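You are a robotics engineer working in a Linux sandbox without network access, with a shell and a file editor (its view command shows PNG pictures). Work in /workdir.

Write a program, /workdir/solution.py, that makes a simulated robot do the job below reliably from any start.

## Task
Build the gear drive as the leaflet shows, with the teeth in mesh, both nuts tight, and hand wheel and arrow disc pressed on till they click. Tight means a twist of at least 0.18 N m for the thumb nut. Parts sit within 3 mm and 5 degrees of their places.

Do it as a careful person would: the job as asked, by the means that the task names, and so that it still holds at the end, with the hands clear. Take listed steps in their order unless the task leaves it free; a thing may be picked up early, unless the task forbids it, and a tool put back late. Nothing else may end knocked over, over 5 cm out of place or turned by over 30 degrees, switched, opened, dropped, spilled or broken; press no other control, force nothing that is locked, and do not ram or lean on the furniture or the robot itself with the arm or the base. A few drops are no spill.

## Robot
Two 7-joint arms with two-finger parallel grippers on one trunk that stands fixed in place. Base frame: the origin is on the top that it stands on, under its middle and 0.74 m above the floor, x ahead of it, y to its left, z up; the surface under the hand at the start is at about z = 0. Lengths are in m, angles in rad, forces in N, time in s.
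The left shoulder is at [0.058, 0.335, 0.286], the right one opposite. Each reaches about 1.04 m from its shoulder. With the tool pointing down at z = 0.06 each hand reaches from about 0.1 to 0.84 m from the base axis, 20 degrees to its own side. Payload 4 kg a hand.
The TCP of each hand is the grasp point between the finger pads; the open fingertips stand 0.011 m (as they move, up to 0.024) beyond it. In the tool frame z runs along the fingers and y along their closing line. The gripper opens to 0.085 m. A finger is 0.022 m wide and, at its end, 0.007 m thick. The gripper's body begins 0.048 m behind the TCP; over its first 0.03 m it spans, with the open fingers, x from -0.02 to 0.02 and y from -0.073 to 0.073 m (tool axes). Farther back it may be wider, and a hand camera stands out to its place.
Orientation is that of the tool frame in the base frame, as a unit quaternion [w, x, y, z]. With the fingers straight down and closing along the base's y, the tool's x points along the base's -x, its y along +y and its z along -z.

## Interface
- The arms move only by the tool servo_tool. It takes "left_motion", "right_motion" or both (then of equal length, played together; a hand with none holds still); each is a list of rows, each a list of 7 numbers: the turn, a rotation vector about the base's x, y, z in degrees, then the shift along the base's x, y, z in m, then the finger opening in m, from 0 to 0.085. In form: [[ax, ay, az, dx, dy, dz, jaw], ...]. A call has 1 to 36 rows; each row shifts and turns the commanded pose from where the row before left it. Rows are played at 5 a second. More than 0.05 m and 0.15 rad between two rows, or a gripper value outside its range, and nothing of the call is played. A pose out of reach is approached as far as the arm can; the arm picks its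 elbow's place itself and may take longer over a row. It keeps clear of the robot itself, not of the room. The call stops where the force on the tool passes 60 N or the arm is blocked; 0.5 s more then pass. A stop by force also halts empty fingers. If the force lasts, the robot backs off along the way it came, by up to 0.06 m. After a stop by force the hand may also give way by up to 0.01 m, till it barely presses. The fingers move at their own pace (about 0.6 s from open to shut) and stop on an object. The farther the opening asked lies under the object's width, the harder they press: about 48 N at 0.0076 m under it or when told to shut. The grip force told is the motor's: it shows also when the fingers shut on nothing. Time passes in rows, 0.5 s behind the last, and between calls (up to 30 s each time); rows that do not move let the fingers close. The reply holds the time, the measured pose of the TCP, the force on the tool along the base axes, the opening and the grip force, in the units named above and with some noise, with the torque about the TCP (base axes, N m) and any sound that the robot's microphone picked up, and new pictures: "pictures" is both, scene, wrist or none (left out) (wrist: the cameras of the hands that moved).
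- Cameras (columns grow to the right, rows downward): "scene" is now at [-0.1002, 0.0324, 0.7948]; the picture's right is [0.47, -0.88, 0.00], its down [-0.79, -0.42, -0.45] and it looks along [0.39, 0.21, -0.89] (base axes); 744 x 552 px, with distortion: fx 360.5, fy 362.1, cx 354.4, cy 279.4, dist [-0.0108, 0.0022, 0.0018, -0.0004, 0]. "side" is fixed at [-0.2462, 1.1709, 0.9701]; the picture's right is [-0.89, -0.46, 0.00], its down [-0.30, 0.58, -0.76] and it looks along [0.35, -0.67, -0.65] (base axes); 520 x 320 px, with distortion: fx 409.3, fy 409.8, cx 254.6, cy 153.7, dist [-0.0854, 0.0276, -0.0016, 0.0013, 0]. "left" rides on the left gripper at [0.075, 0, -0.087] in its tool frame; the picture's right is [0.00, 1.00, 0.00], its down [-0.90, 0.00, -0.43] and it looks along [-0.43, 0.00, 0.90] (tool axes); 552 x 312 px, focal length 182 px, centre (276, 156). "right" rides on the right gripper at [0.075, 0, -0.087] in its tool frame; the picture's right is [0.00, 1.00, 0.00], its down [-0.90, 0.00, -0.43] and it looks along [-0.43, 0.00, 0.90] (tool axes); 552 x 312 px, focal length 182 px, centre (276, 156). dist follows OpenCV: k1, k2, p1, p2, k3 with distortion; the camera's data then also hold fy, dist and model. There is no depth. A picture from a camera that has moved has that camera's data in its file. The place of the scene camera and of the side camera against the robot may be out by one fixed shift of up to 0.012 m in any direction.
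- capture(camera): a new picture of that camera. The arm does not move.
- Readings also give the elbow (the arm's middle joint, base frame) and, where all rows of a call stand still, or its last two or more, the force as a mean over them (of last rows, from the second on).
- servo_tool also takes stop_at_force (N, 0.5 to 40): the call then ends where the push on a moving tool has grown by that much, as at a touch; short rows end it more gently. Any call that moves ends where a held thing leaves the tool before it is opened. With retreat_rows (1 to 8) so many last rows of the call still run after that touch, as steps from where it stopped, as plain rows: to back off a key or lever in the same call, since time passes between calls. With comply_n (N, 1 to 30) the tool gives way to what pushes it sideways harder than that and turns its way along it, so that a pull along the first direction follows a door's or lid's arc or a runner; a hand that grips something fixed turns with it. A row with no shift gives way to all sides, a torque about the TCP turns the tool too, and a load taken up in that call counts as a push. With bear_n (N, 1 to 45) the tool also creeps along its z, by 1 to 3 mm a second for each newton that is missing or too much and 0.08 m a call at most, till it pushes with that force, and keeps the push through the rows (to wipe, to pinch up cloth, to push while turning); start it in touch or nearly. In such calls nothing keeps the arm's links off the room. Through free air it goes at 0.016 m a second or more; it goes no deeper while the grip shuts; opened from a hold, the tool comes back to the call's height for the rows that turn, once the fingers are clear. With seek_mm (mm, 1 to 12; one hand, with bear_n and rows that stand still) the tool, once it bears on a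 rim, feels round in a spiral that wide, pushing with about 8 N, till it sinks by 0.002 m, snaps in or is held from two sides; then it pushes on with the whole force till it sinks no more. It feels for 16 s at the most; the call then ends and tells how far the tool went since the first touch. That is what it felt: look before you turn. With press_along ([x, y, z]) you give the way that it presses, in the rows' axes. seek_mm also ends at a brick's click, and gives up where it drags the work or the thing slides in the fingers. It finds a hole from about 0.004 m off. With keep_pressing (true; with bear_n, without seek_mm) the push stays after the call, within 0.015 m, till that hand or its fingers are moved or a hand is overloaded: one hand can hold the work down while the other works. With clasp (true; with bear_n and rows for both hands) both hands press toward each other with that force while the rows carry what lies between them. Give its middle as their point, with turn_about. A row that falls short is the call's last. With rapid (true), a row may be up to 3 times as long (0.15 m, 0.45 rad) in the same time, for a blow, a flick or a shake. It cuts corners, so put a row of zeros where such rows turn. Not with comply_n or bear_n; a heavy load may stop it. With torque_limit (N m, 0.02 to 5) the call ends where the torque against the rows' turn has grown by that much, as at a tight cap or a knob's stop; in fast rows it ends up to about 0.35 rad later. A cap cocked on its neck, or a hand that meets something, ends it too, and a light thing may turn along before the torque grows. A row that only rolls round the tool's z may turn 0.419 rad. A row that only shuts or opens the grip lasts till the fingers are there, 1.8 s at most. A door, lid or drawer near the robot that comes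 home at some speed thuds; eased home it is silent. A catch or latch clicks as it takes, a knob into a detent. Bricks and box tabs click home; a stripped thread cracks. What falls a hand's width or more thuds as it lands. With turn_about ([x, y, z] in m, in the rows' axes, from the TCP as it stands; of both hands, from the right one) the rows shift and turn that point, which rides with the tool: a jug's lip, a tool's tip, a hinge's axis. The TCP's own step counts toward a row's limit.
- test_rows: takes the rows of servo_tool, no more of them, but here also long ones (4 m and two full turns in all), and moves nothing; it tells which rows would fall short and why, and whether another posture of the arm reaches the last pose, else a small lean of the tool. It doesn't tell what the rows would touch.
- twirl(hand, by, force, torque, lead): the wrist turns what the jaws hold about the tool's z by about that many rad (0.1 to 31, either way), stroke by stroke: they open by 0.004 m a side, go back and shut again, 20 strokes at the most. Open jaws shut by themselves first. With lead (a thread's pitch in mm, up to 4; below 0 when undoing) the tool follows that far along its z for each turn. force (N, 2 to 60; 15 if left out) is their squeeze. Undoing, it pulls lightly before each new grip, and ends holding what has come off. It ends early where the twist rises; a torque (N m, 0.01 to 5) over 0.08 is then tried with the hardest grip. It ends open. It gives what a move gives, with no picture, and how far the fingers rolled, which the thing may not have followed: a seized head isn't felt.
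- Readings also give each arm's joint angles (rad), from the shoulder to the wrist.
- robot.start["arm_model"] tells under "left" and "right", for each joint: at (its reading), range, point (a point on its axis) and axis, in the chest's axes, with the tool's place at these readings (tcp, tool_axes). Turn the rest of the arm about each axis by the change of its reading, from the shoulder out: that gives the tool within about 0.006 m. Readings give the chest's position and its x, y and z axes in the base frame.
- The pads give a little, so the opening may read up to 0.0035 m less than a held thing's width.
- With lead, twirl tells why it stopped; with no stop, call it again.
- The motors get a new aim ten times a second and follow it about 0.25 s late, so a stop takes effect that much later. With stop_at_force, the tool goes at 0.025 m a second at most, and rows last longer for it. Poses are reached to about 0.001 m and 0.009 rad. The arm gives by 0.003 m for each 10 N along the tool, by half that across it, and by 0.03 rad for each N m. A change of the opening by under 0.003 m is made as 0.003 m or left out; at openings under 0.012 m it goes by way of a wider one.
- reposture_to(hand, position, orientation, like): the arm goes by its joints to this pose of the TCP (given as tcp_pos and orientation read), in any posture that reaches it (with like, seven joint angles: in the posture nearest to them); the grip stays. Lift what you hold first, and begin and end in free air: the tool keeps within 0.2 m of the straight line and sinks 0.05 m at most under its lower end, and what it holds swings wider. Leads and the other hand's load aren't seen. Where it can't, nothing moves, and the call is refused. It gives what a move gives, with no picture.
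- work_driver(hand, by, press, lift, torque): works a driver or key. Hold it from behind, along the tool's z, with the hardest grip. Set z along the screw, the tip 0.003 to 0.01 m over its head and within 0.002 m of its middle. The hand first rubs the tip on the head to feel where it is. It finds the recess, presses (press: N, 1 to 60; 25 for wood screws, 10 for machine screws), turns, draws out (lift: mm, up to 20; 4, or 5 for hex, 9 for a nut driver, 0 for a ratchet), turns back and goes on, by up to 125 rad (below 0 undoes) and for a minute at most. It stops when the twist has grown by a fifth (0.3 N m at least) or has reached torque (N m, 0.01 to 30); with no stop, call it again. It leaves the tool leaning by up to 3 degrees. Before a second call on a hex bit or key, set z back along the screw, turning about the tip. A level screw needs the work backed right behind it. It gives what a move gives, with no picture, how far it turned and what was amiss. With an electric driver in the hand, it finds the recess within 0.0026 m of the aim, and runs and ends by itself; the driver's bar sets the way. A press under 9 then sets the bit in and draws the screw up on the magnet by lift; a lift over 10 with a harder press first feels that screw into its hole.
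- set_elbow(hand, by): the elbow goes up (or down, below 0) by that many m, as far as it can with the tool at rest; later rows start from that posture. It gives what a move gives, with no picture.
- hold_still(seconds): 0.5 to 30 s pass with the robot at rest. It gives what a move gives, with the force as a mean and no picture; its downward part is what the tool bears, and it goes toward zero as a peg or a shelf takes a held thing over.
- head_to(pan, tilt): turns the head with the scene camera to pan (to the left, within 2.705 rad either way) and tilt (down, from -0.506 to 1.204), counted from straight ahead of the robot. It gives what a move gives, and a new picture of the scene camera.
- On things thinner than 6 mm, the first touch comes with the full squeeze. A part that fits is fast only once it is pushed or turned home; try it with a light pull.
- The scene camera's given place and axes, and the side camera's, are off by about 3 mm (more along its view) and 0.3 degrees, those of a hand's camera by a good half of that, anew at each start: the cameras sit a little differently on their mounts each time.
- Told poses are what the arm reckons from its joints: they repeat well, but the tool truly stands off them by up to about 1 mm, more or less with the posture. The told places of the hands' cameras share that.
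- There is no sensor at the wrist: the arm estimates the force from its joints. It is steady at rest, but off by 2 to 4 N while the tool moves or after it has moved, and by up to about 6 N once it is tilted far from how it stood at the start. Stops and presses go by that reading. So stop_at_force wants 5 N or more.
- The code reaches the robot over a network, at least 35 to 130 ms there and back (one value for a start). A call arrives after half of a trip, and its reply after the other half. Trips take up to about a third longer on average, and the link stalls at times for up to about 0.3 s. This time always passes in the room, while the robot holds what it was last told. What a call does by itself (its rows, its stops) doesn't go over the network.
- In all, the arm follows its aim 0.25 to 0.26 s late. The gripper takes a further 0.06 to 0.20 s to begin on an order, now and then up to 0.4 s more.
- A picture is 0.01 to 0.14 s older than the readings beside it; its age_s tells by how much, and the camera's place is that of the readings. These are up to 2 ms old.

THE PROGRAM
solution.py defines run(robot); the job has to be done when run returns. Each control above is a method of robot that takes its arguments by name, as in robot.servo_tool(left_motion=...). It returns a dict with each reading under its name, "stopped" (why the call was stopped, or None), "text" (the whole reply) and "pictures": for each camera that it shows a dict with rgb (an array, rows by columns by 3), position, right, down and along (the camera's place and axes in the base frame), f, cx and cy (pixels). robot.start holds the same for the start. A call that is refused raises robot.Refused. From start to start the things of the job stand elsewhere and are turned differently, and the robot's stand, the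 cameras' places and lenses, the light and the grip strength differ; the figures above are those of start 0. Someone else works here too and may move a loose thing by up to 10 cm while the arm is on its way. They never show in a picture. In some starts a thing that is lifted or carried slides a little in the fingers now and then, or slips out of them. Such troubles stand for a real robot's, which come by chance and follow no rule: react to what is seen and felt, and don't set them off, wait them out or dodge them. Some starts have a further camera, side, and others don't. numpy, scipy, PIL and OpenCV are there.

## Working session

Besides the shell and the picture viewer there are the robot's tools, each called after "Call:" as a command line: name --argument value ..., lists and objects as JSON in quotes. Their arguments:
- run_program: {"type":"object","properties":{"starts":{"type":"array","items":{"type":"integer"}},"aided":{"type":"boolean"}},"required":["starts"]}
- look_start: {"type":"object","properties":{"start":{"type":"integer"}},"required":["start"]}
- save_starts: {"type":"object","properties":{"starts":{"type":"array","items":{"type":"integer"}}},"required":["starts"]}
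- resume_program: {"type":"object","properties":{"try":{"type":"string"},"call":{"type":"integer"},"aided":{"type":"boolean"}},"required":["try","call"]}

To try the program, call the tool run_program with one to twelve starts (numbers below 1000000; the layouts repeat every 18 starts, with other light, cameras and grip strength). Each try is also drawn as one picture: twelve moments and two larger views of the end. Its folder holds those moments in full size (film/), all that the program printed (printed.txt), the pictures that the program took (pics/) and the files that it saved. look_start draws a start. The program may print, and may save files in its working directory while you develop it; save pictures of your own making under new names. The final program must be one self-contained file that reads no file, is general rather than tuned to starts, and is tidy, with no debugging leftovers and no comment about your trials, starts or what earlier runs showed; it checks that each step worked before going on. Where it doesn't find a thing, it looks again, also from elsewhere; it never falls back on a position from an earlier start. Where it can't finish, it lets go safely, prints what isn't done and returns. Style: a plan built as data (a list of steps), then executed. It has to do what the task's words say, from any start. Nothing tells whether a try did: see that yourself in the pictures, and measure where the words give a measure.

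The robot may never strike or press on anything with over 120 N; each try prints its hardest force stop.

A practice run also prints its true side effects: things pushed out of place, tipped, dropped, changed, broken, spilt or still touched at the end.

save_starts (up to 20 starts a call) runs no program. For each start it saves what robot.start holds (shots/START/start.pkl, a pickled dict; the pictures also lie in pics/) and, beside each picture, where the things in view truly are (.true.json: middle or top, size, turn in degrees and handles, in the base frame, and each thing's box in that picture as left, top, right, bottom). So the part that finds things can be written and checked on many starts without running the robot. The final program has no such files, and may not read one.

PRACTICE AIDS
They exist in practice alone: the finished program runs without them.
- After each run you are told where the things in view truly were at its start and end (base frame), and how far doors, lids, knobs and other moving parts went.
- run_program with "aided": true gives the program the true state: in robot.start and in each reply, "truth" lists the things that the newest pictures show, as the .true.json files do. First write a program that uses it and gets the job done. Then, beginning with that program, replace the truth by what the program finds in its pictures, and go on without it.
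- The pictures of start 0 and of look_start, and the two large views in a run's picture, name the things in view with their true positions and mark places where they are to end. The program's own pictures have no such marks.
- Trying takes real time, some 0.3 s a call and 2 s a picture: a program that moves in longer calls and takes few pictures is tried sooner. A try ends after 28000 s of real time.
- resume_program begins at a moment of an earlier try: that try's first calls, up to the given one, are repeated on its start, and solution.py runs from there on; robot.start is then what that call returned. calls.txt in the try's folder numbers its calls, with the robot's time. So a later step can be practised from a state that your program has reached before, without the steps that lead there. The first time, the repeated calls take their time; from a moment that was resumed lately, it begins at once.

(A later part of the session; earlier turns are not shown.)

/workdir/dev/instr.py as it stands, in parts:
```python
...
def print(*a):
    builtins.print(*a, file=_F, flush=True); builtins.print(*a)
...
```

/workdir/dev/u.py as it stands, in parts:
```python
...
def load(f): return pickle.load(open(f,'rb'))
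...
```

View /workdir/tmp/sp.png

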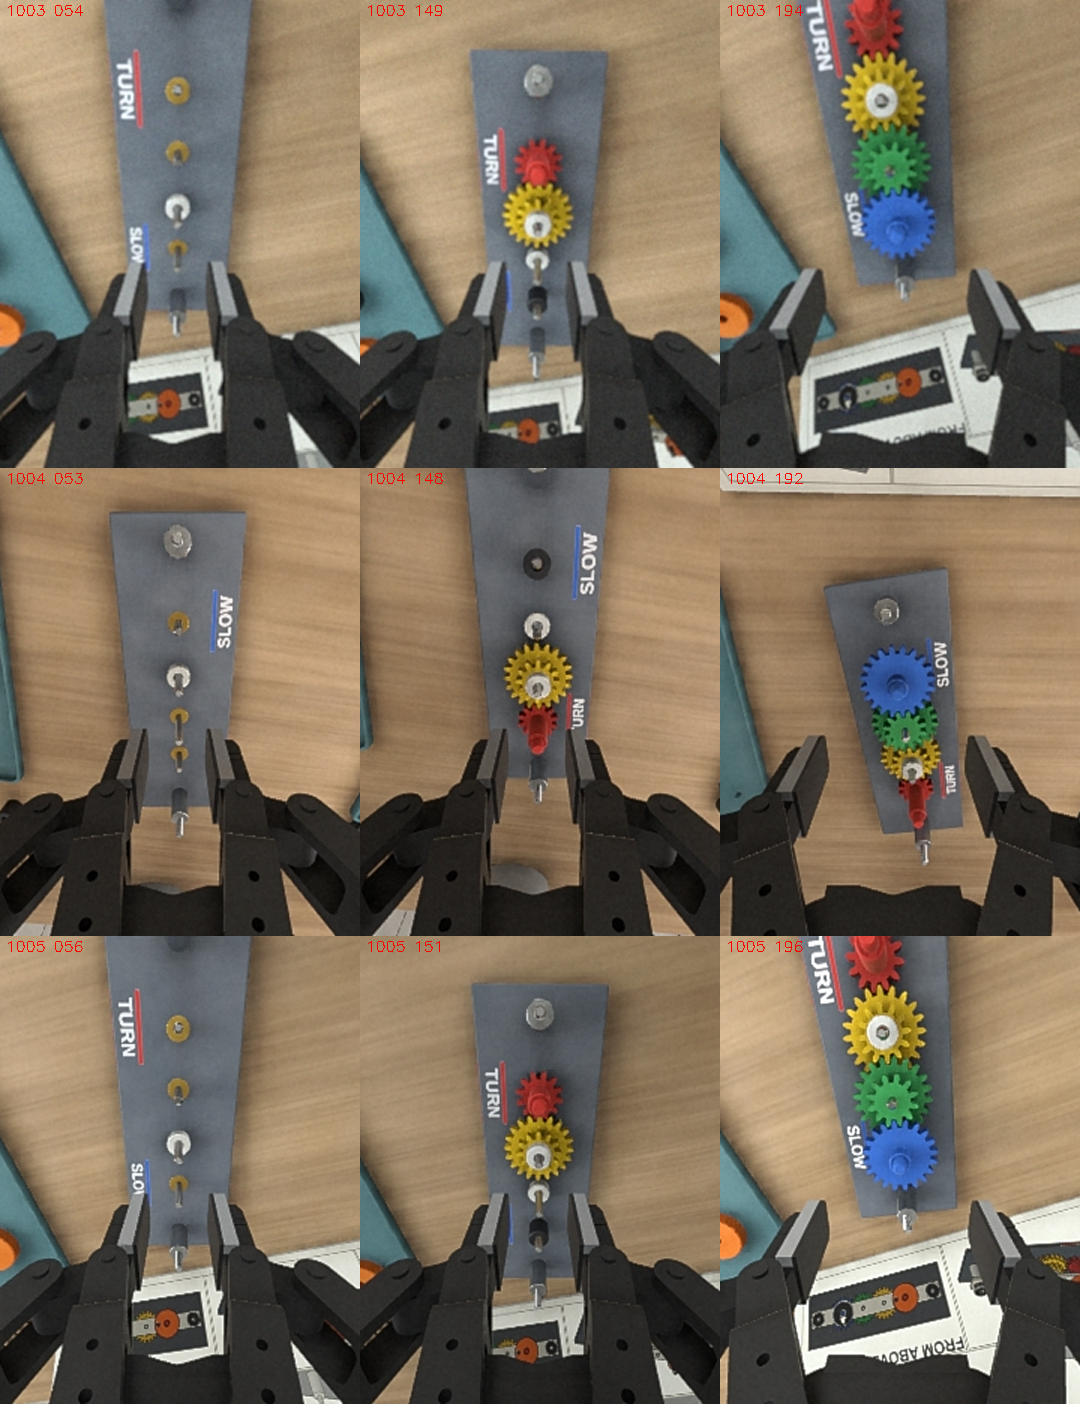

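Call:
run_program --starts '[1012,1013,1014,1015,1016,1017,1030,1031,1032,1033,1034,1035]' --aided false

```text
start 1012: the program ran to its end; ended at 857 s after 445 calls; force stops 0; side effects: none; picture: runs/035_start1012/film.png
truly, at the start (base frame, m): gear drive bed middle [0.284, 0.111, 0.031], turned -38.0 degrees; red pinion middle [0.415, 0.38, 0.03], turned -90.0 degrees; yellow double gear middle [0.33, 0.3, 0.015], turned -90.0 degrees; green double gear middle [0.325, 0.382, 0.015], turned -90.0 degrees; blue gear middle [0.415, 0.302, 0.02], turned -90.0 degrees; short spacer middle [0.195, 0.354, 0.005], turned 65.0 degrees; short spacer middle [0.245, 0.34, 0.01], turned -90.0 degrees; tall spacer middle [0.175, 0.271, 0.01], turned 36.0 degrees; bridge bar middle [0.345, -0.246, 0.016], turned 0.0 degrees; thumb nut middle [0.163, -0.119, 0.008], turned -116.0 degrees; thumb nut middle [0.223, -0.179, 0.013], turned 31.0 degrees; orange hand wheel middle [0.385, -0.156, 0.02], turned -46.0 degrees; black arrow disc middle [0.304, -0.189, 0.011], turned -169.0 degrees; gear drive leaflet middle [0.598, 0.075, 0.133], turned -90.0 degrees; teal t-shirt middle [0.292, 0.638, 0.044], its own corners (two of the hem, then the upper outer ends) [[0.198, 0.63, 0.003], [0.302, 0.656, 0.002], [0.211, 0.509, 0.012], [0.223, 0.697, 0.001]], the middle of its top edge [0.402, 0.606, 0.005], 12% lying open; gear tray middle [0.33, 0.34, 0.006], turned -90.0 degrees
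truly, at the end (base frame, m): gear drive bed middle [0.283, 0.111, 0.031], turned -38.0 degrees; red pinion middle [0.236, 0.147, 0.037], turned -176.0 degrees; yellow double gear middle [0.268, 0.123, 0.022], turned -81.0 degrees; green double gear middle [0.299, 0.098, 0.032], turned -66.0 degrees; blue gear middle [0.331, 0.074, 0.047], turned -93.0 degrees; short spacer middle [0.267, 0.123, 0.036], turned 27.0 degrees; short spacer middle [0.3, 0.099, 0.017], turned -110.0 degrees; tall spacer middle [0.331, 0.074, 0.022], turned 36.0 degrees; bridge bar middle [0.283, 0.11, 0.046], turned 142.0 degrees; thumb nut middle [0.37, 0.044, 0.056], turned 121.0 degrees; thumb nut middle [0.196, 0.178, 0.056], turned -21.0 degrees; orange hand wheel middle [0.236, 0.147, 0.067], turned -39.0 degrees; black arrow disc middle [0.331, 0.074, 0.058], turned -38.0 degrees; teal t-shirt middle [0.292, 0.638, 0.044], its own corners (two of the hem, then the upper outer ends) [[0.198, 0.63, 0.003], [0.302, 0.656, 0.002], [0.211, 0.509, 0.012], [0.223, 0.697, 0.001]], the middle of its top edge [0.402, 0.606, 0.005], 12% lying open
The gear drive is built.

start 1013: the program ran to its end; ended at 932 s after 559 calls; force stops 0; side effects: none; picture: runs/035_start1013/film.png
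truly, at the start (base frame, m): gear drive bed middle [0.264, 0.044, 0.031], turned -170.0 degrees; red pinion middle [0.415, 0.28, 0.03], turned -90.0 degrees; yellow double gear middle [0.33, 0.2, 0.015], turned -90.0 degrees; green double gear middle [0.325, 0.282, 0.015], turned -90.0 degrees; blue gear middle [0.415, 0.202, 0.02], turned -90.0 degrees; short spacer middle [0.196, 0.204, 0.005], turned -15.0 degrees; short spacer middle [0.113, 0.222, 0.005], turned -145.0 degrees; tall spacer middle [0.159, 0.193, 0.01], turned -89.0 degrees; bridge bar middle [0.345, -0.346, 0.016], turned 0.0 degrees; thumb nut middle [0.229, -0.222, 0.013], turned -54.0 degrees; thumb nut middle [0.143, -0.338, 0.008], turned -99.0 degrees; orange hand wheel middle [0.443, -0.224, 0.02], turned -60.0 degrees; black arrow disc middle [0.299, -0.22, 0.011], turned -41.0 degrees; gear tray middle [0.33, 0.24, 0.006], turned -90.0 degrees; gear drive leaflet middle [0.602, -0.055, 0.133], turned -91.0 degrees; fittings tray middle [0.345, -0.29, 0.007], turned -90.0 degrees
truly, at the end (base frame, m): gear drive bed middle [0.263, 0.046, 0.031], turned -170.0 degrees; red pinion middle [0.323, 0.056, 0.037], turned -25.0 degrees; yellow double gear middle [0.283, 0.049, 0.022], turned -23.0 degrees; green double gear middle [0.244, 0.042, 0.032], turned -6.0 degrees; blue gear middle [0.204, 0.036, 0.047], turned -53.0 degrees; short spacer middle [0.244, 0.042, 0.017], turned -5.0 degrees; short spacer middle [0.284, 0.049, 0.036], turned -117.0 degrees; tall spacer middle [0.204, 0.036, 0.022], turned -98.0 degrees; bridge bar middle [0.263, 0.046, 0.046], turned 10.0 degrees; thumb nut middle [0.155, 0.027, 0.056], turned -38.0 degrees; thumb nut middle [0.372, 0.065,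 0.056], turned -122.0 degrees; orange hand wheel middle [0.323, 0.056, 0.067], turned -170.0 degrees; black arrow disc middle [0.204, 0.036, 0.058], turned -171.0 degrees; teal t-shirt middle [0.292, 0.538, 0.044], its own corners (two of the hem, then the upper outer ends) [[0.198, 0.53, 0.003], [0.302, 0.556, 0.002], [0.211, 0.409, 0.012], [0.223, 0.597, 0.001]], the middle of its top edge [0.402, 0.506, 0.005], 12% lying open
The gear drive is built.

start 1014: the program ran to its end; ended at 852 s after 451 calls; force stops 0; side effects: none; picture: runs/035_start1014/film.png
truly, at the start (base frame, m): gear drive bed middle [0.365, 0.248, 0.031], turned 18.0 degrees; red pinion middle [0.633, 0.4, 0.03], turned -135.0 degrees; yellow double gear middle [0.516, 0.403, 0.015], turned -135.0 degrees; green double gear middle [0.571, 0.465, 0.015], turned -135.0 degrees; blue gear middle [0.578, 0.344, 0.02], turned -135.0 degrees; short spacer middle [0.425, 0.552, 0.005], turned -176.0 degrees; short spacer middle [0.368, 0.53, 0.005], turned 176.0 degrees; tall spacer middle [0.46, 0.501, 0.015], turned -163.0 degrees; bridge bar middle [0.138, 0.007, 0.016], turned -45.0 degrees; thumb nut middle [0.092, 0.256, 0.008], turned -35.0 degrees; thumb nut middle [0.14, 0.179, 0.013], turned 23.0 degrees; orange hand wheel middle [0.263, -0.007, 0.02], turned 50.0 degrees; black arrow disc middle [0.203, 0.051, 0.011], turned 9.0 degrees; gear drive leaflet middle [0.548, 0.047, 0.133], turned -136.0 degrees; fittings tray middle [0.178, 0.046, 0.007], turned -135.0 degrees; gear tray middle [0.544, 0.431, 0.006], turned -135.0 degrees
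truly, at the end (base frame, m): gear drive bed middle [0.364, 0.248, 0.031], turned 19.0 degrees; red pinion middle [0.308, 0.229, 0.037], turned -131.0 degrees; yellow double gear middle [0.346, 0.241, 0.022], turned -144.0 degrees; green double gear middle [0.383, 0.254, 0.032], turned -136.0 degrees; blue gear middle [0.421, 0.267, 0.047], turned 147.0 degrees; short spacer middle [0.346, 0.241, 0.036], turned -176.0 degrees; short spacer middle [0.383, 0.254, 0.017], turned 86.0 degrees; tall spacer middle [0.421, 0.267, 0.022], turned -162.0 degrees; bridge bar middle [0.364, 0.248, 0.046], turned 18.0 degrees; thumb nut middle [0.26, 0.213, 0.056], turned 22.0 degrees; thumb nut middle [0.469, 0.283, 0.056], turned -81.0 degrees; orange hand wheel middle [0.308, 0.229, 0.067], turned 20.0 degrees; black arrow disc middle [0.421, 0.267, 0.058], turned 18.0 degrees
The gear drive is built.

start 1015: the program ran to its end; ended at 895 s after 493 calls; force stops 0; side effects: none; picture: runs/035_start1015/film.png
truly, at the start (base frame, m): gear drive bed middle [0.253, 0.032, 0.031], turned -174.0 degrees; red pinion middle [0.365, 0.28, 0.03], turned -90.0 degrees; yellow double gear middle [0.28, 0.2, 0.015], turned -90.0 degrees; green double gear middle [0.275, 0.282, 0.015], turned -90.0 degrees; blue gear middle [0.365, 0.202, 0.02], turned -90.0 degrees; short spacer middle [0.142, 0.276, 0.005], turned -31.0 degrees; short spacer middle [0.028, 0.203, 0.005], turned -151.0 degrees; tall spacer middle [0.181, 0.215, 0.015], turned 31.0 degrees; bridge bar middle [0.295, -0.346, 0.016], turned 0.0 degrees; thumb nut middle [0.055, -0.22, 0.008], turned 81.0 degrees; thumb nut middle [0.185, -0.261, 0.013], turned 94.0 degrees; orange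 hand wheel middle [0.39, -0.275, 0.02], turned 113.0 degrees; black arrow disc middle [0.301, -0.286, 0.011], turned -54.0 degrees; gear drive leaflet middle [0.529, 0.031, 0.133], turned -90.0 degrees; fittings tray middle [0.295, -0.29, 0.007], turned -90.0 degrees; gear tray middle [0.28, 0.24, 0.006], turned -90.0 degrees
truly, at the end (base frame, m): gear drive bed middle [0.253, 0.034, 0.031], turned -174.0 degrees; red pinion middle [0.313, 0.04, 0.037], turned -87.0 degrees; yellow double gear middle [0.273, 0.037, 0.022], turned -30.0 degrees; green double gear middle [0.233, 0.032, 0.032], turned -152.0 degrees; blue gear middle [0.193, 0.028, 0.047], turned -43.0 degrees; tall spacer middle [0.193, 0.028, 0.022], turned 19.0 degrees; bridge bar middle [0.254, 0.035, 0.046], turned 6.0 degrees; thumb nut middle [0.362, 0.045, 0.056], turned 17.0 degrees; thumb nut middle [0.143, 0.023, 0.056], turned 68.0 degrees; orange hand wheel middle [0.313, 0.04, 0.067], turned -174.0 degrees; black arrow disc middle [0.193, 0.028, 0.058], turned -175.0 degrees; teal t-shirt middle [0.242, 0.538, 0.044], its own corners (two of the hem, then the upper outer ends) [[0.148, 0.53, 0.003], [0.252, 0.556, 0.002], [0.161, 0.409, 0.012], [0.173, 0.597, 0.001]], the middle of its top edge [0.352, 0.506, 0.005], 12% lying open
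mount the hand wheel at -60 mm: the hand wheel is not where it was
The gear drive is built.

start 1016: the program ran to its end; ended at 1029 s after 588 calls; force stops 0; side effects: none; picture: runs/035_start1016/film.png
truly, at the start (base frame, m): gear drive bed middle [0.385, 0.304, 0.031], turned -32.0 degrees; red pinion middle [0.633, 0.4, 0.03], turned -135.0 degrees; yellow double gear middle [0.516, 0.403, 0.015], turned -135.0 degrees; green double gear middle [0.571, 0.465, 0.015], turned -135.0 degrees; blue gear middle [0.578, 0.344, 0.02], turned -135.0 degrees; short spacer middle [0.433, 0.456, 0.01], turned 178.0 degrees; short spacer middle [0.416, 0.624, 0.005], turned -91.0 degrees; tall spacer middle [0.384, 0.498, 0.01], turned -146.0 degrees; bridge bar middle [0.134, 0.021, 0.016], turned -44.0 degrees; thumb nut middle [0.12, 0.108, 0.013], turned 31.0 degrees; thumb nut middle [0.09, 0.149, 0.013], turned 127.0 degrees; orange hand wheel middle [0.223, 0.018, 0.02], turned -148.0 degrees; black arrow disc middle [0.202, 0.112, 0.011], turned 92.0 degrees; gear drive leaflet middle [0.498, 0.002, 0.133], turned -136.0 degrees; gear tray middle [0.544, 0.431, 0.006], turned -135.0 degrees; fittings tray middle [0.173, 0.061, 0.007], turned -134.0 degrees
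truly, at the end (base frame, m): gear drive bed middle [0.384, 0.304, 0.031], turned -31.0 degrees; red pinion middle [0.333, 0.336, 0.037], turned -127.0 degrees; yellow double gear middle [0.367, 0.315, 0.022], turned -172.0 degrees; green double gear middle [0.401, 0.294, 0.032], turned 161.0 degrees; blue gear middle [0.435, 0.273, 0.047], turned -93.0 degrees; short spacer middle [0.367, 0.314, 0.036], turned 128.0 degrees; short spacer middle [0.401, 0.294, 0.017], turned -17.0 degrees; tall spacer middle [0.435, 0.273, 0.022], turned -141.0 degrees; bridge bar middle [0.384, 0.304, 0.046], turned 149.0 degrees; thumb nut middle [0.29, 0.362, 0.056], turned -65.0 degrees; thumb nut middle [0.478, 0.247, 0.056], turned 134.0 degrees; orange hand wheel middle [0.333, 0.336, 0.067], turned -31.0 degrees; black arrow disc middle [0.435, 0.273, 0.058], turned -32.0 degrees
The gear drive is built.

start 1017: the program ran to its end; ended at 918 s after 504 calls; force stops 0; side effects: none; picture: runs/035_start1017/film.png
truly, at the start (base frame, m): gear drive bed middle [0.196, 0.069, 0.031], turned 171.0 degrees; red pinion middle [0.365, 0.33, 0.03], turned -90.0 degrees; yellow double gear middle [0.28, 0.25, 0.015], turned -90.0 degrees; green double gear middle [0.275, 0.332, 0.015], turned -90.0 degrees; blue gear middle [0.365, 0.252, 0.02], turned -90.0 degrees; short spacer middle [0.18, 0.262, 0.01], turned -74.0 degrees; short spacer middle [0.01, 0.252, 0.005], turned -113.0 degrees; tall spacer middle [0.112, 0.213, 0.01], turned -132.0 degrees; bridge bar middle [0.295, -0.296, 0.016], turned 0.0 degrees; thumb nut middle [0.045, -0.18, 0.008], turned 156.0 degrees; thumb nut middle [0.176, -0.253, 0.013], turned -70.0 degrees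; orange hand wheel middle [0.385, -0.219, 0.02], turned 31.0 degrees; black arrow disc middle [0.283, -0.205, 0.011], turned -90.0 degrees; gear drive leaflet middle [0.553, 0.029, 0.133], turned -89.0 degrees; gear tray middle [0.28, 0.29, 0.006], turned -90.0 degrees; fittings tray middle [0.295, -0.24, 0.007], turned -90.0 degrees
truly, at the end (base frame, m): gear drive bed middle [0.195, 0.07, 0.031], turned 171.0 degrees; red pinion middle [0.255, 0.061, 0.037], turned -172.0 degrees; yellow double gear middle [0.215, 0.067, 0.022], turned -19.0 degrees; green double gear middle [0.176, 0.073, 0.032], turned -39.0 degrees; blue gear middle [0.137, 0.079, 0.047], turned -63.0 degrees; short spacer middle [0.216, 0.067, 0.036], turned -64.0 degrees; short spacer middle [0.176, 0.073, 0.017], turned -101.0 degrees; tall spacer middle [0.137, 0.079, 0.022], turned -122.0 degrees; bridge bar middle [0.196, 0.07, 0.046], turned -9.0 degrees; thumb nut middle [0.304, 0.053, 0.056], turned 168.0 degrees; thumb nut middle [0.087, 0.087, 0.056], turned -76.0 degrees; orange hand wheel middle [0.255, 0.061, 0.067], turned 171.0 degrees; black arrow disc middle [0.137, 0.079, 0.058], turned 171.0 degrees; teal t-shirt middle [0.242, 0.588, 0.044], its own corners (two of the hem, then the upper outer ends) [[0.148, 0.58, 0.003], [0.252, 0.606, 0.002], [0.161, 0.459, 0.012], [0.173, 0.647, 0.001]], the middle of its top edge [0.352, 0.556, 0.005], 12% lying open
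mount the short spacer at +20 mm: the short spacer is not where it was
The gear drive is built.

start 1030: the program ran to its end; ended at 1109 s after 536 calls; force stops 0; side effects: none; picture: runs/035_start1030/film.png
truly, at the start (base frame, m): gear drive bed middle [0.284, 0.111, 0.031], turned -38.0 degrees; red pinion middle [0.415, 0.38, 0.03], turned -90.0 degrees; yellow double gear middle [0.33, 0.3, 0.015], turned -90.0 degrees; green double gear middle [0.325, 0.382, 0.015], turned -90.0 degrees; blue gear middle [0.415, 0.302, 0.02], turned -90.0 degrees; short spacer middle [0.195, 0.354, 0.005], turned 65.0 degrees; short spacer middle [0.245, 0.34, 0.01], turned -90.0 degrees; tall spacer middle [0.175, 0.271, 0.01], turned 36.0 degrees; bridge bar middle [0.345, -0.246, 0.016], turned 0.0 degrees; thumb nut middle [0.163, -0.119, 0.008], turned -116.0 degrees; thumb nut middle [0.223, -0.179, 0.013], turned 31.0 degrees; orange hand wheel middle [0.385, -0.156, 0.02], turned -46.0 degrees; black arrow disc middle [0.304, -0.189, 0.011], turned -169.0 degrees; gear drive leaflet middle [0.598, 0.075, 0.133], turned -90.0 degrees; teal t-shirt middle [0.292, 0.638, 0.044], its own corners (two of the hem, then the upper outer ends) [[0.198, 0.63, 0.003], [0.302, 0.656, 0.002], [0.211, 0.509, 0.012], [0.223, 0.697, 0.001]], the middle of its top edge [0.402, 0.606, 0.005], 12% lying open; fittings tray middle [0.345, -0.19, 0.007], turned -90.0 degrees
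truly, at the end (base frame, m): gear drive bed middle [0.284, 0.111, 0.031], turned -38.0 degrees; red pinion middle [0.237, 0.147, 0.037], turned -8.0 degrees; yellow double gear middle [0.268, 0.123, 0.022], turned -56.0 degrees; green double gear middle [0.3, 0.098, 0.032], turned -62.0 degrees; blue gear middle [0.332, 0.074, 0.047], turned -94.0 degrees; short spacer middle [0.3, 0.098, 0.017], turned -146.0 degrees; tall spacer middle [0.332, 0.074, 0.022], turned -38.0 degrees; bridge bar middle [0.284, 0.11, 0.046], turned 142.0 degrees; thumb nut middle [0.197, 0.178, 0.056], turned -169.0 degrees; thumb nut middle [0.371, 0.043, 0.056], turned -20.0 degrees; orange hand wheel middle [0.237, 0.147, 0.067], turned -38.0 degrees; black arrow disc middle [0.332, 0.074, 0.058], turned -37.0 degrees; teal t-shirt middle [0.292, 0.638, 0.044], its own corners (two of the hem, then the upper outer ends) [[0.198, 0.63, 0.003], [0.302, 0.656, 0.002], [0.211, 0.509, 0.012], [0.223, 0.697, 0.001]], the middle of its top edge [0.402, 0.606, 0.005], 12% lying open
mount the short spacer at +20 mm: the fingers did not close on the short spacer
mount the short spacer at +20 mm: the fingers did not close on the short spacer
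mount the short spacer at +20 mm: the fingers did not close on the short spacer
mount the short spacer at +20 mm: the short spacer is not where it was
The gear drive is built.

start 1031: the program ran to its end; ended at 853 s after 473 calls; force stops 0; side effects: none; picture: runs/035_start1031/film.png
truly, at the start (base frame, m): gear drive bed middle [0.264, 0.044, 0.031], turned -170.0 degrees; red pinion middle [0.415, 0.28, 0.03], turned -90.0 degrees; yellow double gear middle [0.33, 0.2, 0.015], turned -90.0 degrees; green double gear middle [0.325, 0.282, 0.015], turned -90.0 degrees; blue gear middle [0.415, 0.202, 0.02], turned -90.0 degrees; short spacer middle [0.196, 0.204, 0.005], turned -15.0 degrees; short spacer middle [0.113, 0.222, 0.005], turned -145.0 degrees; tall spacer middle [0.159, 0.193, 0.01], turned -89.0 degrees; bridge bar middle [0.345, -0.346, 0.016], turned 0.0 degrees; thumb nut middle [0.229, -0.222, 0.013], turned -54.0 degrees; thumb nut middle [0.143, -0.338, 0.008], turned -99.0 degrees; orange hand wheel middle [0.443, -0.224, 0.02], turned -60.0 degrees; black arrow disc middle [0.299, -0.22, 0.011], turned -41.0 degrees; gear drive leaflet middle [0.602, -0.055, 0.133], turned -91.0 degrees; fittings tray middle [0.345, -0.29, 0.007], turned -90.0 degrees; gear tray middle [0.33, 0.24, 0.006], turned -90.0 degrees
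truly, at the end (base frame, m): gear drive bed middle [0.263, 0.046, 0.031], turned -170.0 degrees; red pinion middle [0.322, 0.056, 0.037], turned -20.0 degrees; yellow double gear middle [0.282, 0.05, 0.022], turned -26.0 degrees; green double gear middle [0.243, 0.042, 0.032], turned -4.0 degrees; blue gear middle [0.204, 0.036, 0.047], turned -53.0 degrees; tall spacer middle [0.204, 0.036, 0.022], turned -103.0 degrees; bridge bar middle [0.263, 0.047, 0.046], turned 10.0 degrees; thumb nut middle [0.371, 0.065, 0.056], turned 16.0 degrees; thumb nut middle [0.154, 0.026, 0.056], turned -107.0 degrees; orange hand wheel middle [0.322, 0.056, 0.067], turned -170.0 degrees; black arrow disc middle [0.204, 0.036, 0.058], turned -171.0 degrees; teal t-shirt middle [0.292, 0.538, 0.044], its own corners (two of the hem, then the upper outer ends) [[0.198, 0.53, 0.003], [0.302, 0.556, 0.002], [0.211, 0.409, 0.012], [0.223, 0.597, 0.001]], the middle of its top edge [0.402, 0.506, 0.005], 12% lying open
The gear drive is built.

start 1032: the program ran to its end; ended at 800 s after 453 calls; force stops 0; side effects: none; picture: runs/035_start1032/film.png
truly, at the start (base frame, m): gear drive bed middle [0.365, 0.248, 0.031], turned 18.0 degrees; red pinion middle [0.633, 0.4, 0.03], turned -135.0 degrees; yellow double gear middle [0.516, 0.403, 0.015], turned -135.0 degrees; green double gear middle [0.571, 0.465, 0.015], turned -135.0 degrees; blue gear middle [0.578, 0.344, 0.02], turned -135.0 degrees; short spacer middle [0.425, 0.552, 0.005], turned -176.0 degrees; short spacer middle [0.368, 0.53, 0.005], turned 176.0 degrees; tall spacer middle [0.46, 0.501, 0.015], turned -163.0 degrees; bridge bar middle [0.138, 0.007, 0.016], turned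 -45.0 degrees; thumb nut middle [0.092, 0.256, 0.008], turned -35.0 degrees; thumb nut middle [0.14, 0.179, 0.013], turned 23.0 degrees; orange hand wheel middle [0.263, -0.007, 0.02], turned 50.0 degrees; black arrow disc middle [0.203, 0.051, 0.011], turned 9.0 degrees; gear drive leaflet middle [0.548, 0.047, 0.133], turned -136.0 degrees; gear tray middle [0.544, 0.431, 0.006], turned -135.0 degrees; fittings tray middle [0.178, 0.046, 0.007], turned -135.0 degrees
truly, at the end (base frame, m): gear drive bed middle [0.364, 0.249, 0.031], turned 19.0 degrees; red pinion middle [0.307, 0.229, 0.037], turned -131.0 degrees; yellow double gear middle [0.346, 0.243, 0.022], turned -125.0 degrees; green double gear middle [0.383, 0.255, 0.032], turned -147.0 degrees; blue gear middle [0.421, 0.268, 0.047], turned 154.0 degrees; short spacer middle [0.383, 0.255, 0.017], turned 94.0 degrees; short spacer middle [0.346, 0.243, 0.036], turned 177.0 degrees; tall spacer middle [0.421, 0.268, 0.022], turned -155.0 degrees; bridge bar middle [0.364, 0.248, 0.046], turned 19.0 degrees; thumb nut middle [0.26, 0.214, 0.056], turned 23.0 degrees; thumb nut middle [0.469, 0.284, 0.056], turned 99.0 degrees; orange hand wheel middle [0.307, 0.229, 0.067], turned 18.0 degrees; black arrow disc middle [0.421, 0.268, 0.058], turned 18.0 degrees
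mount the tall spacer at +60 mm: the tall spacer is not where it was
The gear drive is built.

start 1033: the program ran to its end; ended at 808 s after 459 calls; force stops 0; side effects: none; picture: runs/035_start1033/film.png
truly, at the start (base frame, m): gear drive bed middle [0.253, 0.032, 0.031], turned -174.0 degrees; red pinion middle [0.365, 0.28, 0.03], turned -90.0 degrees; yellow double gear middle [0.28, 0.2, 0.015], turned -90.0 degrees; green double gear middle [0.275, 0.282, 0.015], turned -90.0 degrees; blue gear middle [0.365, 0.202, 0.02], turned -90.0 degrees; short spacer middle [0.142, 0.276, 0.005], turned -31.0 degrees; short spacer middle [0.028, 0.203, 0.005], turned -151.0 degrees; tall spacer middle [0.181, 0.215, 0.015], turned 31.0 degrees; bridge bar middle [0.295, -0.346, 0.016], turned 0.0 degrees; thumb nut middle [0.055, -0.22, 0.008], turned 81.0 degrees; thumb nut middle [0.185, -0.261, 0.013], turned 93.0 degrees; orange hand wheel middle [0.39, -0.275, 0.02], turned 113.0 degrees; black arrow disc middle [0.301, -0.286, 0.011], turned -54.0 degrees; gear drive leaflet middle [0.529, 0.03, 0.133], turned -90.0 degrees; gear tray middle [0.28, 0.24, 0.006], turned -90.0 degrees; fittings tray middle [0.295, -0.29, 0.007], turned -90.0 degrees
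truly, at the end (base frame, m): gear drive bed middle [0.251, 0.033, 0.031], turned -174.0 degrees; red pinion middle [0.311, 0.039, 0.037], turned -84.0 degrees; yellow double gear middle [0.272, 0.035, 0.022], turned -138.0 degrees; green double gear middle [0.232, 0.031, 0.032], turned -15.0 degrees; blue gear middle [0.192, 0.026, 0.047], turned -53.0 degrees; tall spacer middle [0.192, 0.027, 0.022], turned 19.0 degrees; bridge bar middle [0.252, 0.032, 0.046], turned 6.0 degrees; thumb nut middle [0.361, 0.045, 0.056], turned 30.0 degrees; thumb nut middle [0.142, 0.021, 0.056], turned 64.0 degrees; orange hand wheel middle [0.311, 0.039, 0.067], turned -175.0 degrees; black arrow disc middle [0.192, 0.026, 0.058], turned -175.0 degrees; teal t-shirt middle [0.242, 0.538, 0.044], its own corners (two of the hem, then the upper outer ends) [[0.148, 0.53, 0.003], [0.252, 0.556, 0.002], [0.161, 0.409, 0.012], [0.173, 0.597, 0.001]], the middle of its top edge [0.352, 0.506, 0.005], 12% lying open
The gear drive is built.

start 1034: the program ran to its end; ended at 949 s after 507 calls; force stops 0; side effects: none; picture: runs/035_start1034/film.png
truly, at the start (base frame, m): gear drive bed middle [0.385, 0.304, 0.031], turned -32.0 degrees; red pinion middle [0.633, 0.4, 0.03], turned -135.0 degrees; yellow double gear middle [0.516, 0.403, 0.015], turned -135.0 degrees; green double gear middle [0.571, 0.465, 0.015], turned -135.0 degrees; blue gear middle [0.578, 0.344, 0.02], turned -135.0 degrees; short spacer middle [0.433, 0.456, 0.01], turned 178.0 degrees; short spacer middle [0.416, 0.624, 0.005], turned -91.0 degrees; tall spacer middle [0.384, 0.498, 0.01], turned -146.0 degrees; bridge bar middle [0.134, 0.021, 0.016], turned -44.0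 degrees; thumb nut middle [0.12, 0.108, 0.013], turned 31.0 degrees; thumb nut middle [0.09, 0.149, 0.013], turned 127.0 degrees; orange hand wheel middle [0.223, 0.018, 0.02], turned -148.0 degrees; black arrow disc middle [0.202, 0.112, 0.011], turned 92.0 degrees; gear drive leaflet middle [0.498, 0.002, 0.133], turned -136.0 degrees; fittings tray middle [0.173, 0.061, 0.007], turned -134.0 degrees; gear tray middle [0.544, 0.431, 0.006], turned -135.0 degrees
truly, at the end (base frame, m): gear drive bed middle [0.383, 0.305, 0.031], turned -31.0 degrees; red pinion middle [0.332, 0.336, 0.037], turned -128.0 degrees; yellow double gear middle [0.366, 0.315, 0.022], turned -172.0 degrees; green double gear middle [0.4, 0.294, 0.032], turned 160.0 degrees; blue gear middle [0.434, 0.274, 0.047], turned -93.0 degrees; short spacer middle [0.367, 0.315, 0.036], turned 129.0 degrees; short spacer middle [0.4, 0.295, 0.017], turned -15.0 degrees; tall spacer middle [0.435, 0.274, 0.022], turned -141.0 degrees; bridge bar middle [0.384, 0.304, 0.046], turned -32.0 degrees; thumb nut middle [0.289, 0.362, 0.056], turned -61.0 degrees; thumb nut middle [0.477, 0.248, 0.056], turned 137.0 degrees; orange hand wheel middle [0.332, 0.336, 0.067], turned -31.0 degrees; black arrow disc middle [0.434, 0.274, 0.058], turned -31.0 degrees
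The gear drive is built.

start 1035: the program ran to its end; ended at 974 s after 520 calls; force stops 0; side effects: none; picture: runs/035_start1035/film.png
truly, at the start (base frame, m): gear drive bed middle [0.196, 0.069, 0.031], turned 171.0 degrees; red pinion middle [0.365, 0.33, 0.03], turned -90.0 degrees; yellow double gear middle [0.28, 0.25, 0.015], turned -90.0 degrees; green double gear middle [0.275, 0.332, 0.015], turned -90.0 degrees; blue gear middle [0.365, 0.252, 0.02], turned -90.0 degrees; short spacer middle [0.18, 0.262, 0.01], turned -74.0 degrees; short spacer middle [0.01, 0.252, 0.005], turned -113.0 degrees; tall spacer middle [0.112, 0.213, 0.01], turned -132.0 degrees; bridge bar middle [0.295, -0.296, 0.016], turned 0.0 degrees; thumb nut middle [0.045, -0.18, 0.008], turned 156.0 degrees; thumb nut middle [0.176, -0.253, 0.013], turned -70.0 degrees; orange hand wheel middle [0.385, -0.219, 0.02], turned 31.0 degrees; black arrow disc middle [0.283, -0.205, 0.011], turned -90.0 degrees; gear drive leaflet middle [0.553, 0.029, 0.133], turned -89.0 degrees; gear tray middle [0.28, 0.29, 0.006], turned -90.0 degrees; teal t-shirt middle [0.242, 0.588, 0.044], its own corners (two of the hem, then the upper outer ends) [[0.148, 0.58, 0.003], [0.252, 0.606, 0.002], [0.161, 0.459, 0.012], [0.173, 0.647, 0.001]], the middle of its top edge [0.352, 0.556, 0.005], 12% lying open
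truly, at the end (base frame, m): gear drive bed middle [0.196, 0.07, 0.031], turned 172.0 degrees; red pinion middle [0.256, 0.061, 0.037], turned -8.0 degrees; yellow double gear middle [0.216, 0.068, 0.022], turned -26.0 degrees; green double gear middle [0.177, 0.074, 0.032], turned -178.0 degrees; blue gear middle [0.137, 0.079, 0.047], turned -68.0 degrees; short spacer middle [0.177, 0.074, 0.017], turned -64.0 degrees; short spacer middle [0.216, 0.068, 0.036], turned -161.0 degrees; tall spacer middle [0.137, 0.079, 0.022], turned 166.0 degrees; bridge bar middle [0.196, 0.07, 0.046], turned -8.0 degrees; thumb nut middle [0.305, 0.055, 0.056], turned 130.0 degrees; thumb nut middle [0.087, 0.086, 0.056], turned -76.0 degrees; orange hand wheel middle [0.256, 0.061, 0.067], turned 171.0 degrees; black arrow disc middle [0.137, 0.079, 0.058], turned 171.0 degrees; teal t-shirt middle [0.242, 0.588, 0.044], its own corners (two of the hem, then the upper outer ends) [[0.148, 0.58, 0.003], [0.252, 0.606, 0.002], [0.161, 0.459, 0.012], [0.173, 0.647, 0.001]], the middle of its top edge [0.352, 0.556, 0.005], 12% lying open
mount the short spacer at -20 mm: the left arm was stopped on its way (stopped in row 20 (left hand): the held thing left the tool; the commanded pose is now the measured one)
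The gear drive is built.
```

```bash
cd /workdir; cat > tmp/chk.py <<'E'
import json,glob,numpy as np,cv2
beds={1012:(.283,.111,-38),1013:(.263,.046,-170),1014:(.364,.248,19),1015:(.253,.034,-174),1016:(.384,.304,-31),1017:(.195,.07,171),1030:(.284,.111,-38),1031:(.263,.046,-170),1032:(.364,.249,19),1033:(.251,.033,-174),1034:(.383,.305,-31),1035:(.196,.07,172)}
def proj(d,p):
    p=np.array(p)-d['position']; z=p@d['along']; return p@d['right']/z*182+276,p@d['down']/z*182+156,z,np.linalg.norm(p)
def near(s):
    out=[]
    for f in sorted(glob.glob(f'runs/035_start{s}/pics/*.json')):
        if 'scene' in f or 'side' in f or 'true' in f: continue
        d=json.load(open(f)); u,v,z,r=proj(d,[*beds[s][:2],0.04])
        if z>0 and r<0.26 and 60<u<490 and 10<v<300: out.append((f[:-4]+'png',d))
    return out
def tile(s,f):
    im=cv2.imread(f)[:,156:396].copy(); cv2.putText(im,f'{s} {f.split("/")[-1][:-4]}',(5,15),0,0.5,(0,0,255),1); return im
t=[tile(s,near(s)[-1][0]) for s in beds]
rows=[np.hstack(t[:6]),np.hstack(t[6:])]
t=[]
for s in (1015,1030,1031,1033,1035,1012):
    x,y,a=beds[s]; a=np.radians(a)
    for f,d in near(s):
        im=cv2.imread(f).astype(float); ok=[]
        for dy in (-0.015,0.015):
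            u,v,z,r=proj(d,[x+.06*np.cos(a)-dy*np.sin(a),y+.06*np.sin(a)+dy*np.cos(a),.041])
            ok.append(0<u<551 and 0<v<311 and im[int(v),int(u),0]>2*im[int(v),int(u),2]+5)
        if all(ok): t.append(tile(s,f)); break
print(len(t)); rows.append(np.hstack(t+[0*t[0]]*(6-len(t))))
cv2.imwrite('tmp/ends2.png',np.vstack(rows))
E
python tmp/chk.py; ls runs/035_start1030/pics/*.png | sed 's/.*\///' | head -45 | tr '\n' ' '; echo; ls runs/035_start1035/pics/*.png | sed 's/.*\///' | sed -n 20,65p | tr '\n' ' '
```

```text
6
000_left.png 000_right.png 000_scene.png 000_side.png 008_scene.png 009_left.png 010_right.png 015_right.png 018_right.png 022_right.png 026_right.png 031_right.png 035_right.png 045_left.png 048_left.png 052_left.png 056_left.png 059_left.png 063_left.png 071_right.png 076_right.png 084_right.png 088_right.png 092_right.png 101_right.png 104_right.png 109_right.png 121_left.png 125_left.png 129_left.png 134_left.png 137_left.png 142_left.png 145_left.png 151_left.png 156_left.png 163_right.png 168_right.png 171_right.png 176_right.png 182_right.png 188_left.png 192_left.png 195_left.png 202_left.png 
071_right.png 077_right.png 083_right.png 091_left.png 095_left.png 098_left.png 102_left.png 105_left.png 109_left.png 113_left.png 117_left.png 122_left.png 128_left.png 137_right.png 141_right.png 144_right.png 150_right.png 156_right.png 163_left.png 168_left.png 172_left.png 182_right.png 185_right.png 189_right.png 192_right.png 196_right.png 200_right.png 206_right.png 212_right.png 215_right.png 219_right.png 223_right.png 228_right.png 233_right.png 237_right.png 241_right.png 244_right.png 250_right.png 255_right.png 262_left.png 267_left.png 270_left.png 275_left.png 280_left.png 285_left.png 289_left.png 
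```

View /workdir/tmp/ends2.png

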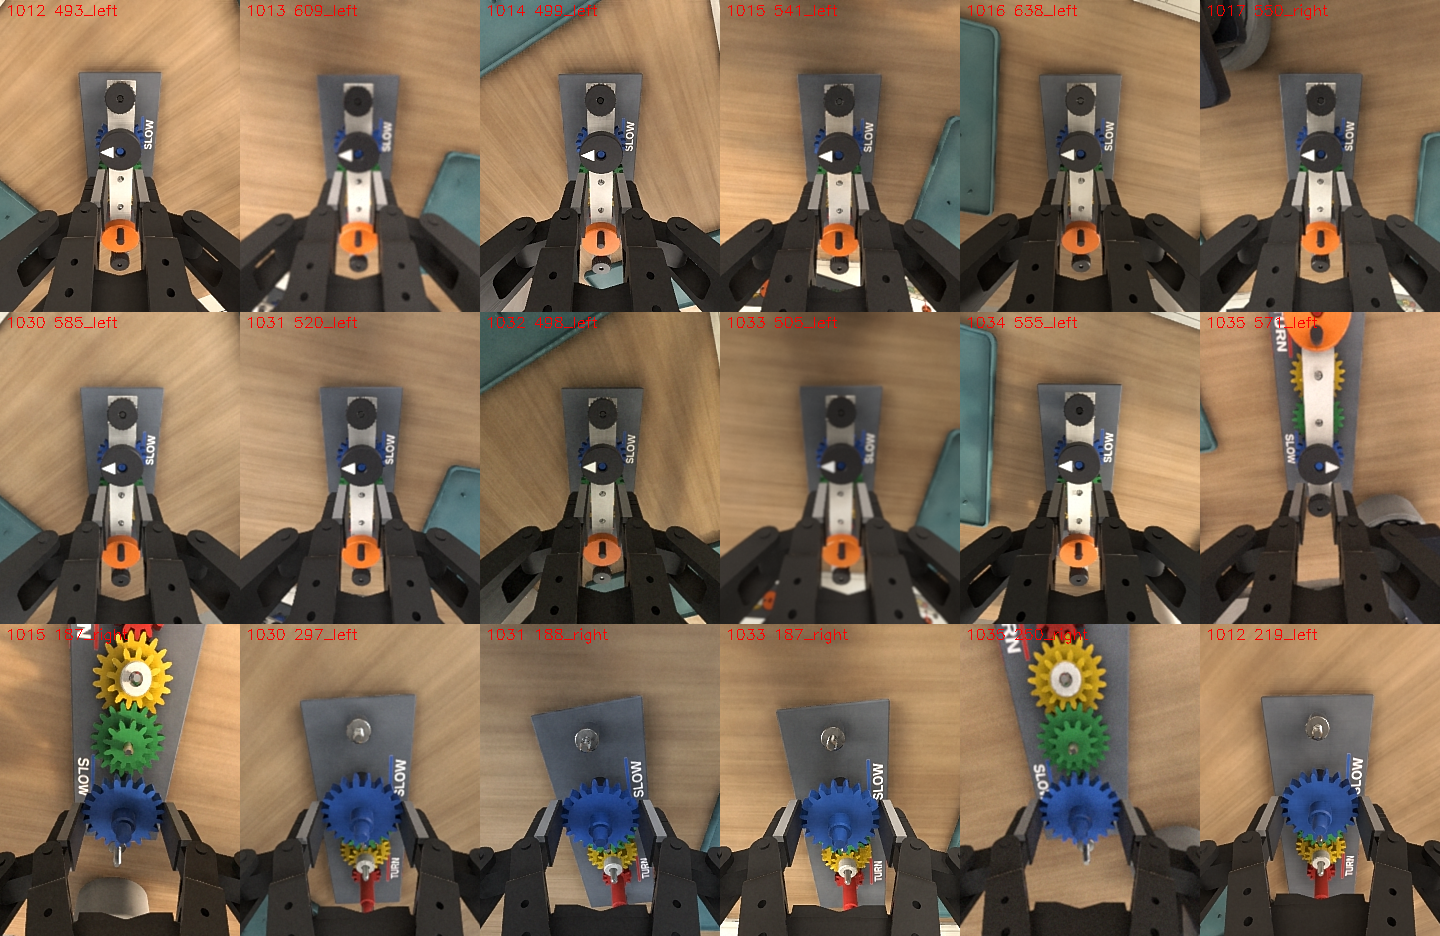

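```bash
cd /workdir; python - <<'E'
import cv2,numpy as np
def tile(s,n):
    im=cv2.imread(f'runs/035_start{s}/pics/{n}.png')[:,116:436].copy(); cv2.putText(im,f'{s} {n}',(5,15),0,0.5,(0,0,255),1); return im
a=[tile(1030,n) for n in ['071_right','076_right','084_right','092_right','101_right','109_right','121_left','129_left','134_left','142_left']]
b=[tile(1035,n) for n in ['163_left','168_left','172_left','182_right','185_right','189_right','192_right','196_right','200_right','206_right']]
t=a+b
cv2.imwrite('tmp/inc.png',np.vstack([np.hstack(t[i:i+5]) for i in range(0,20,5)]))
E
```

```text
(no output)
```

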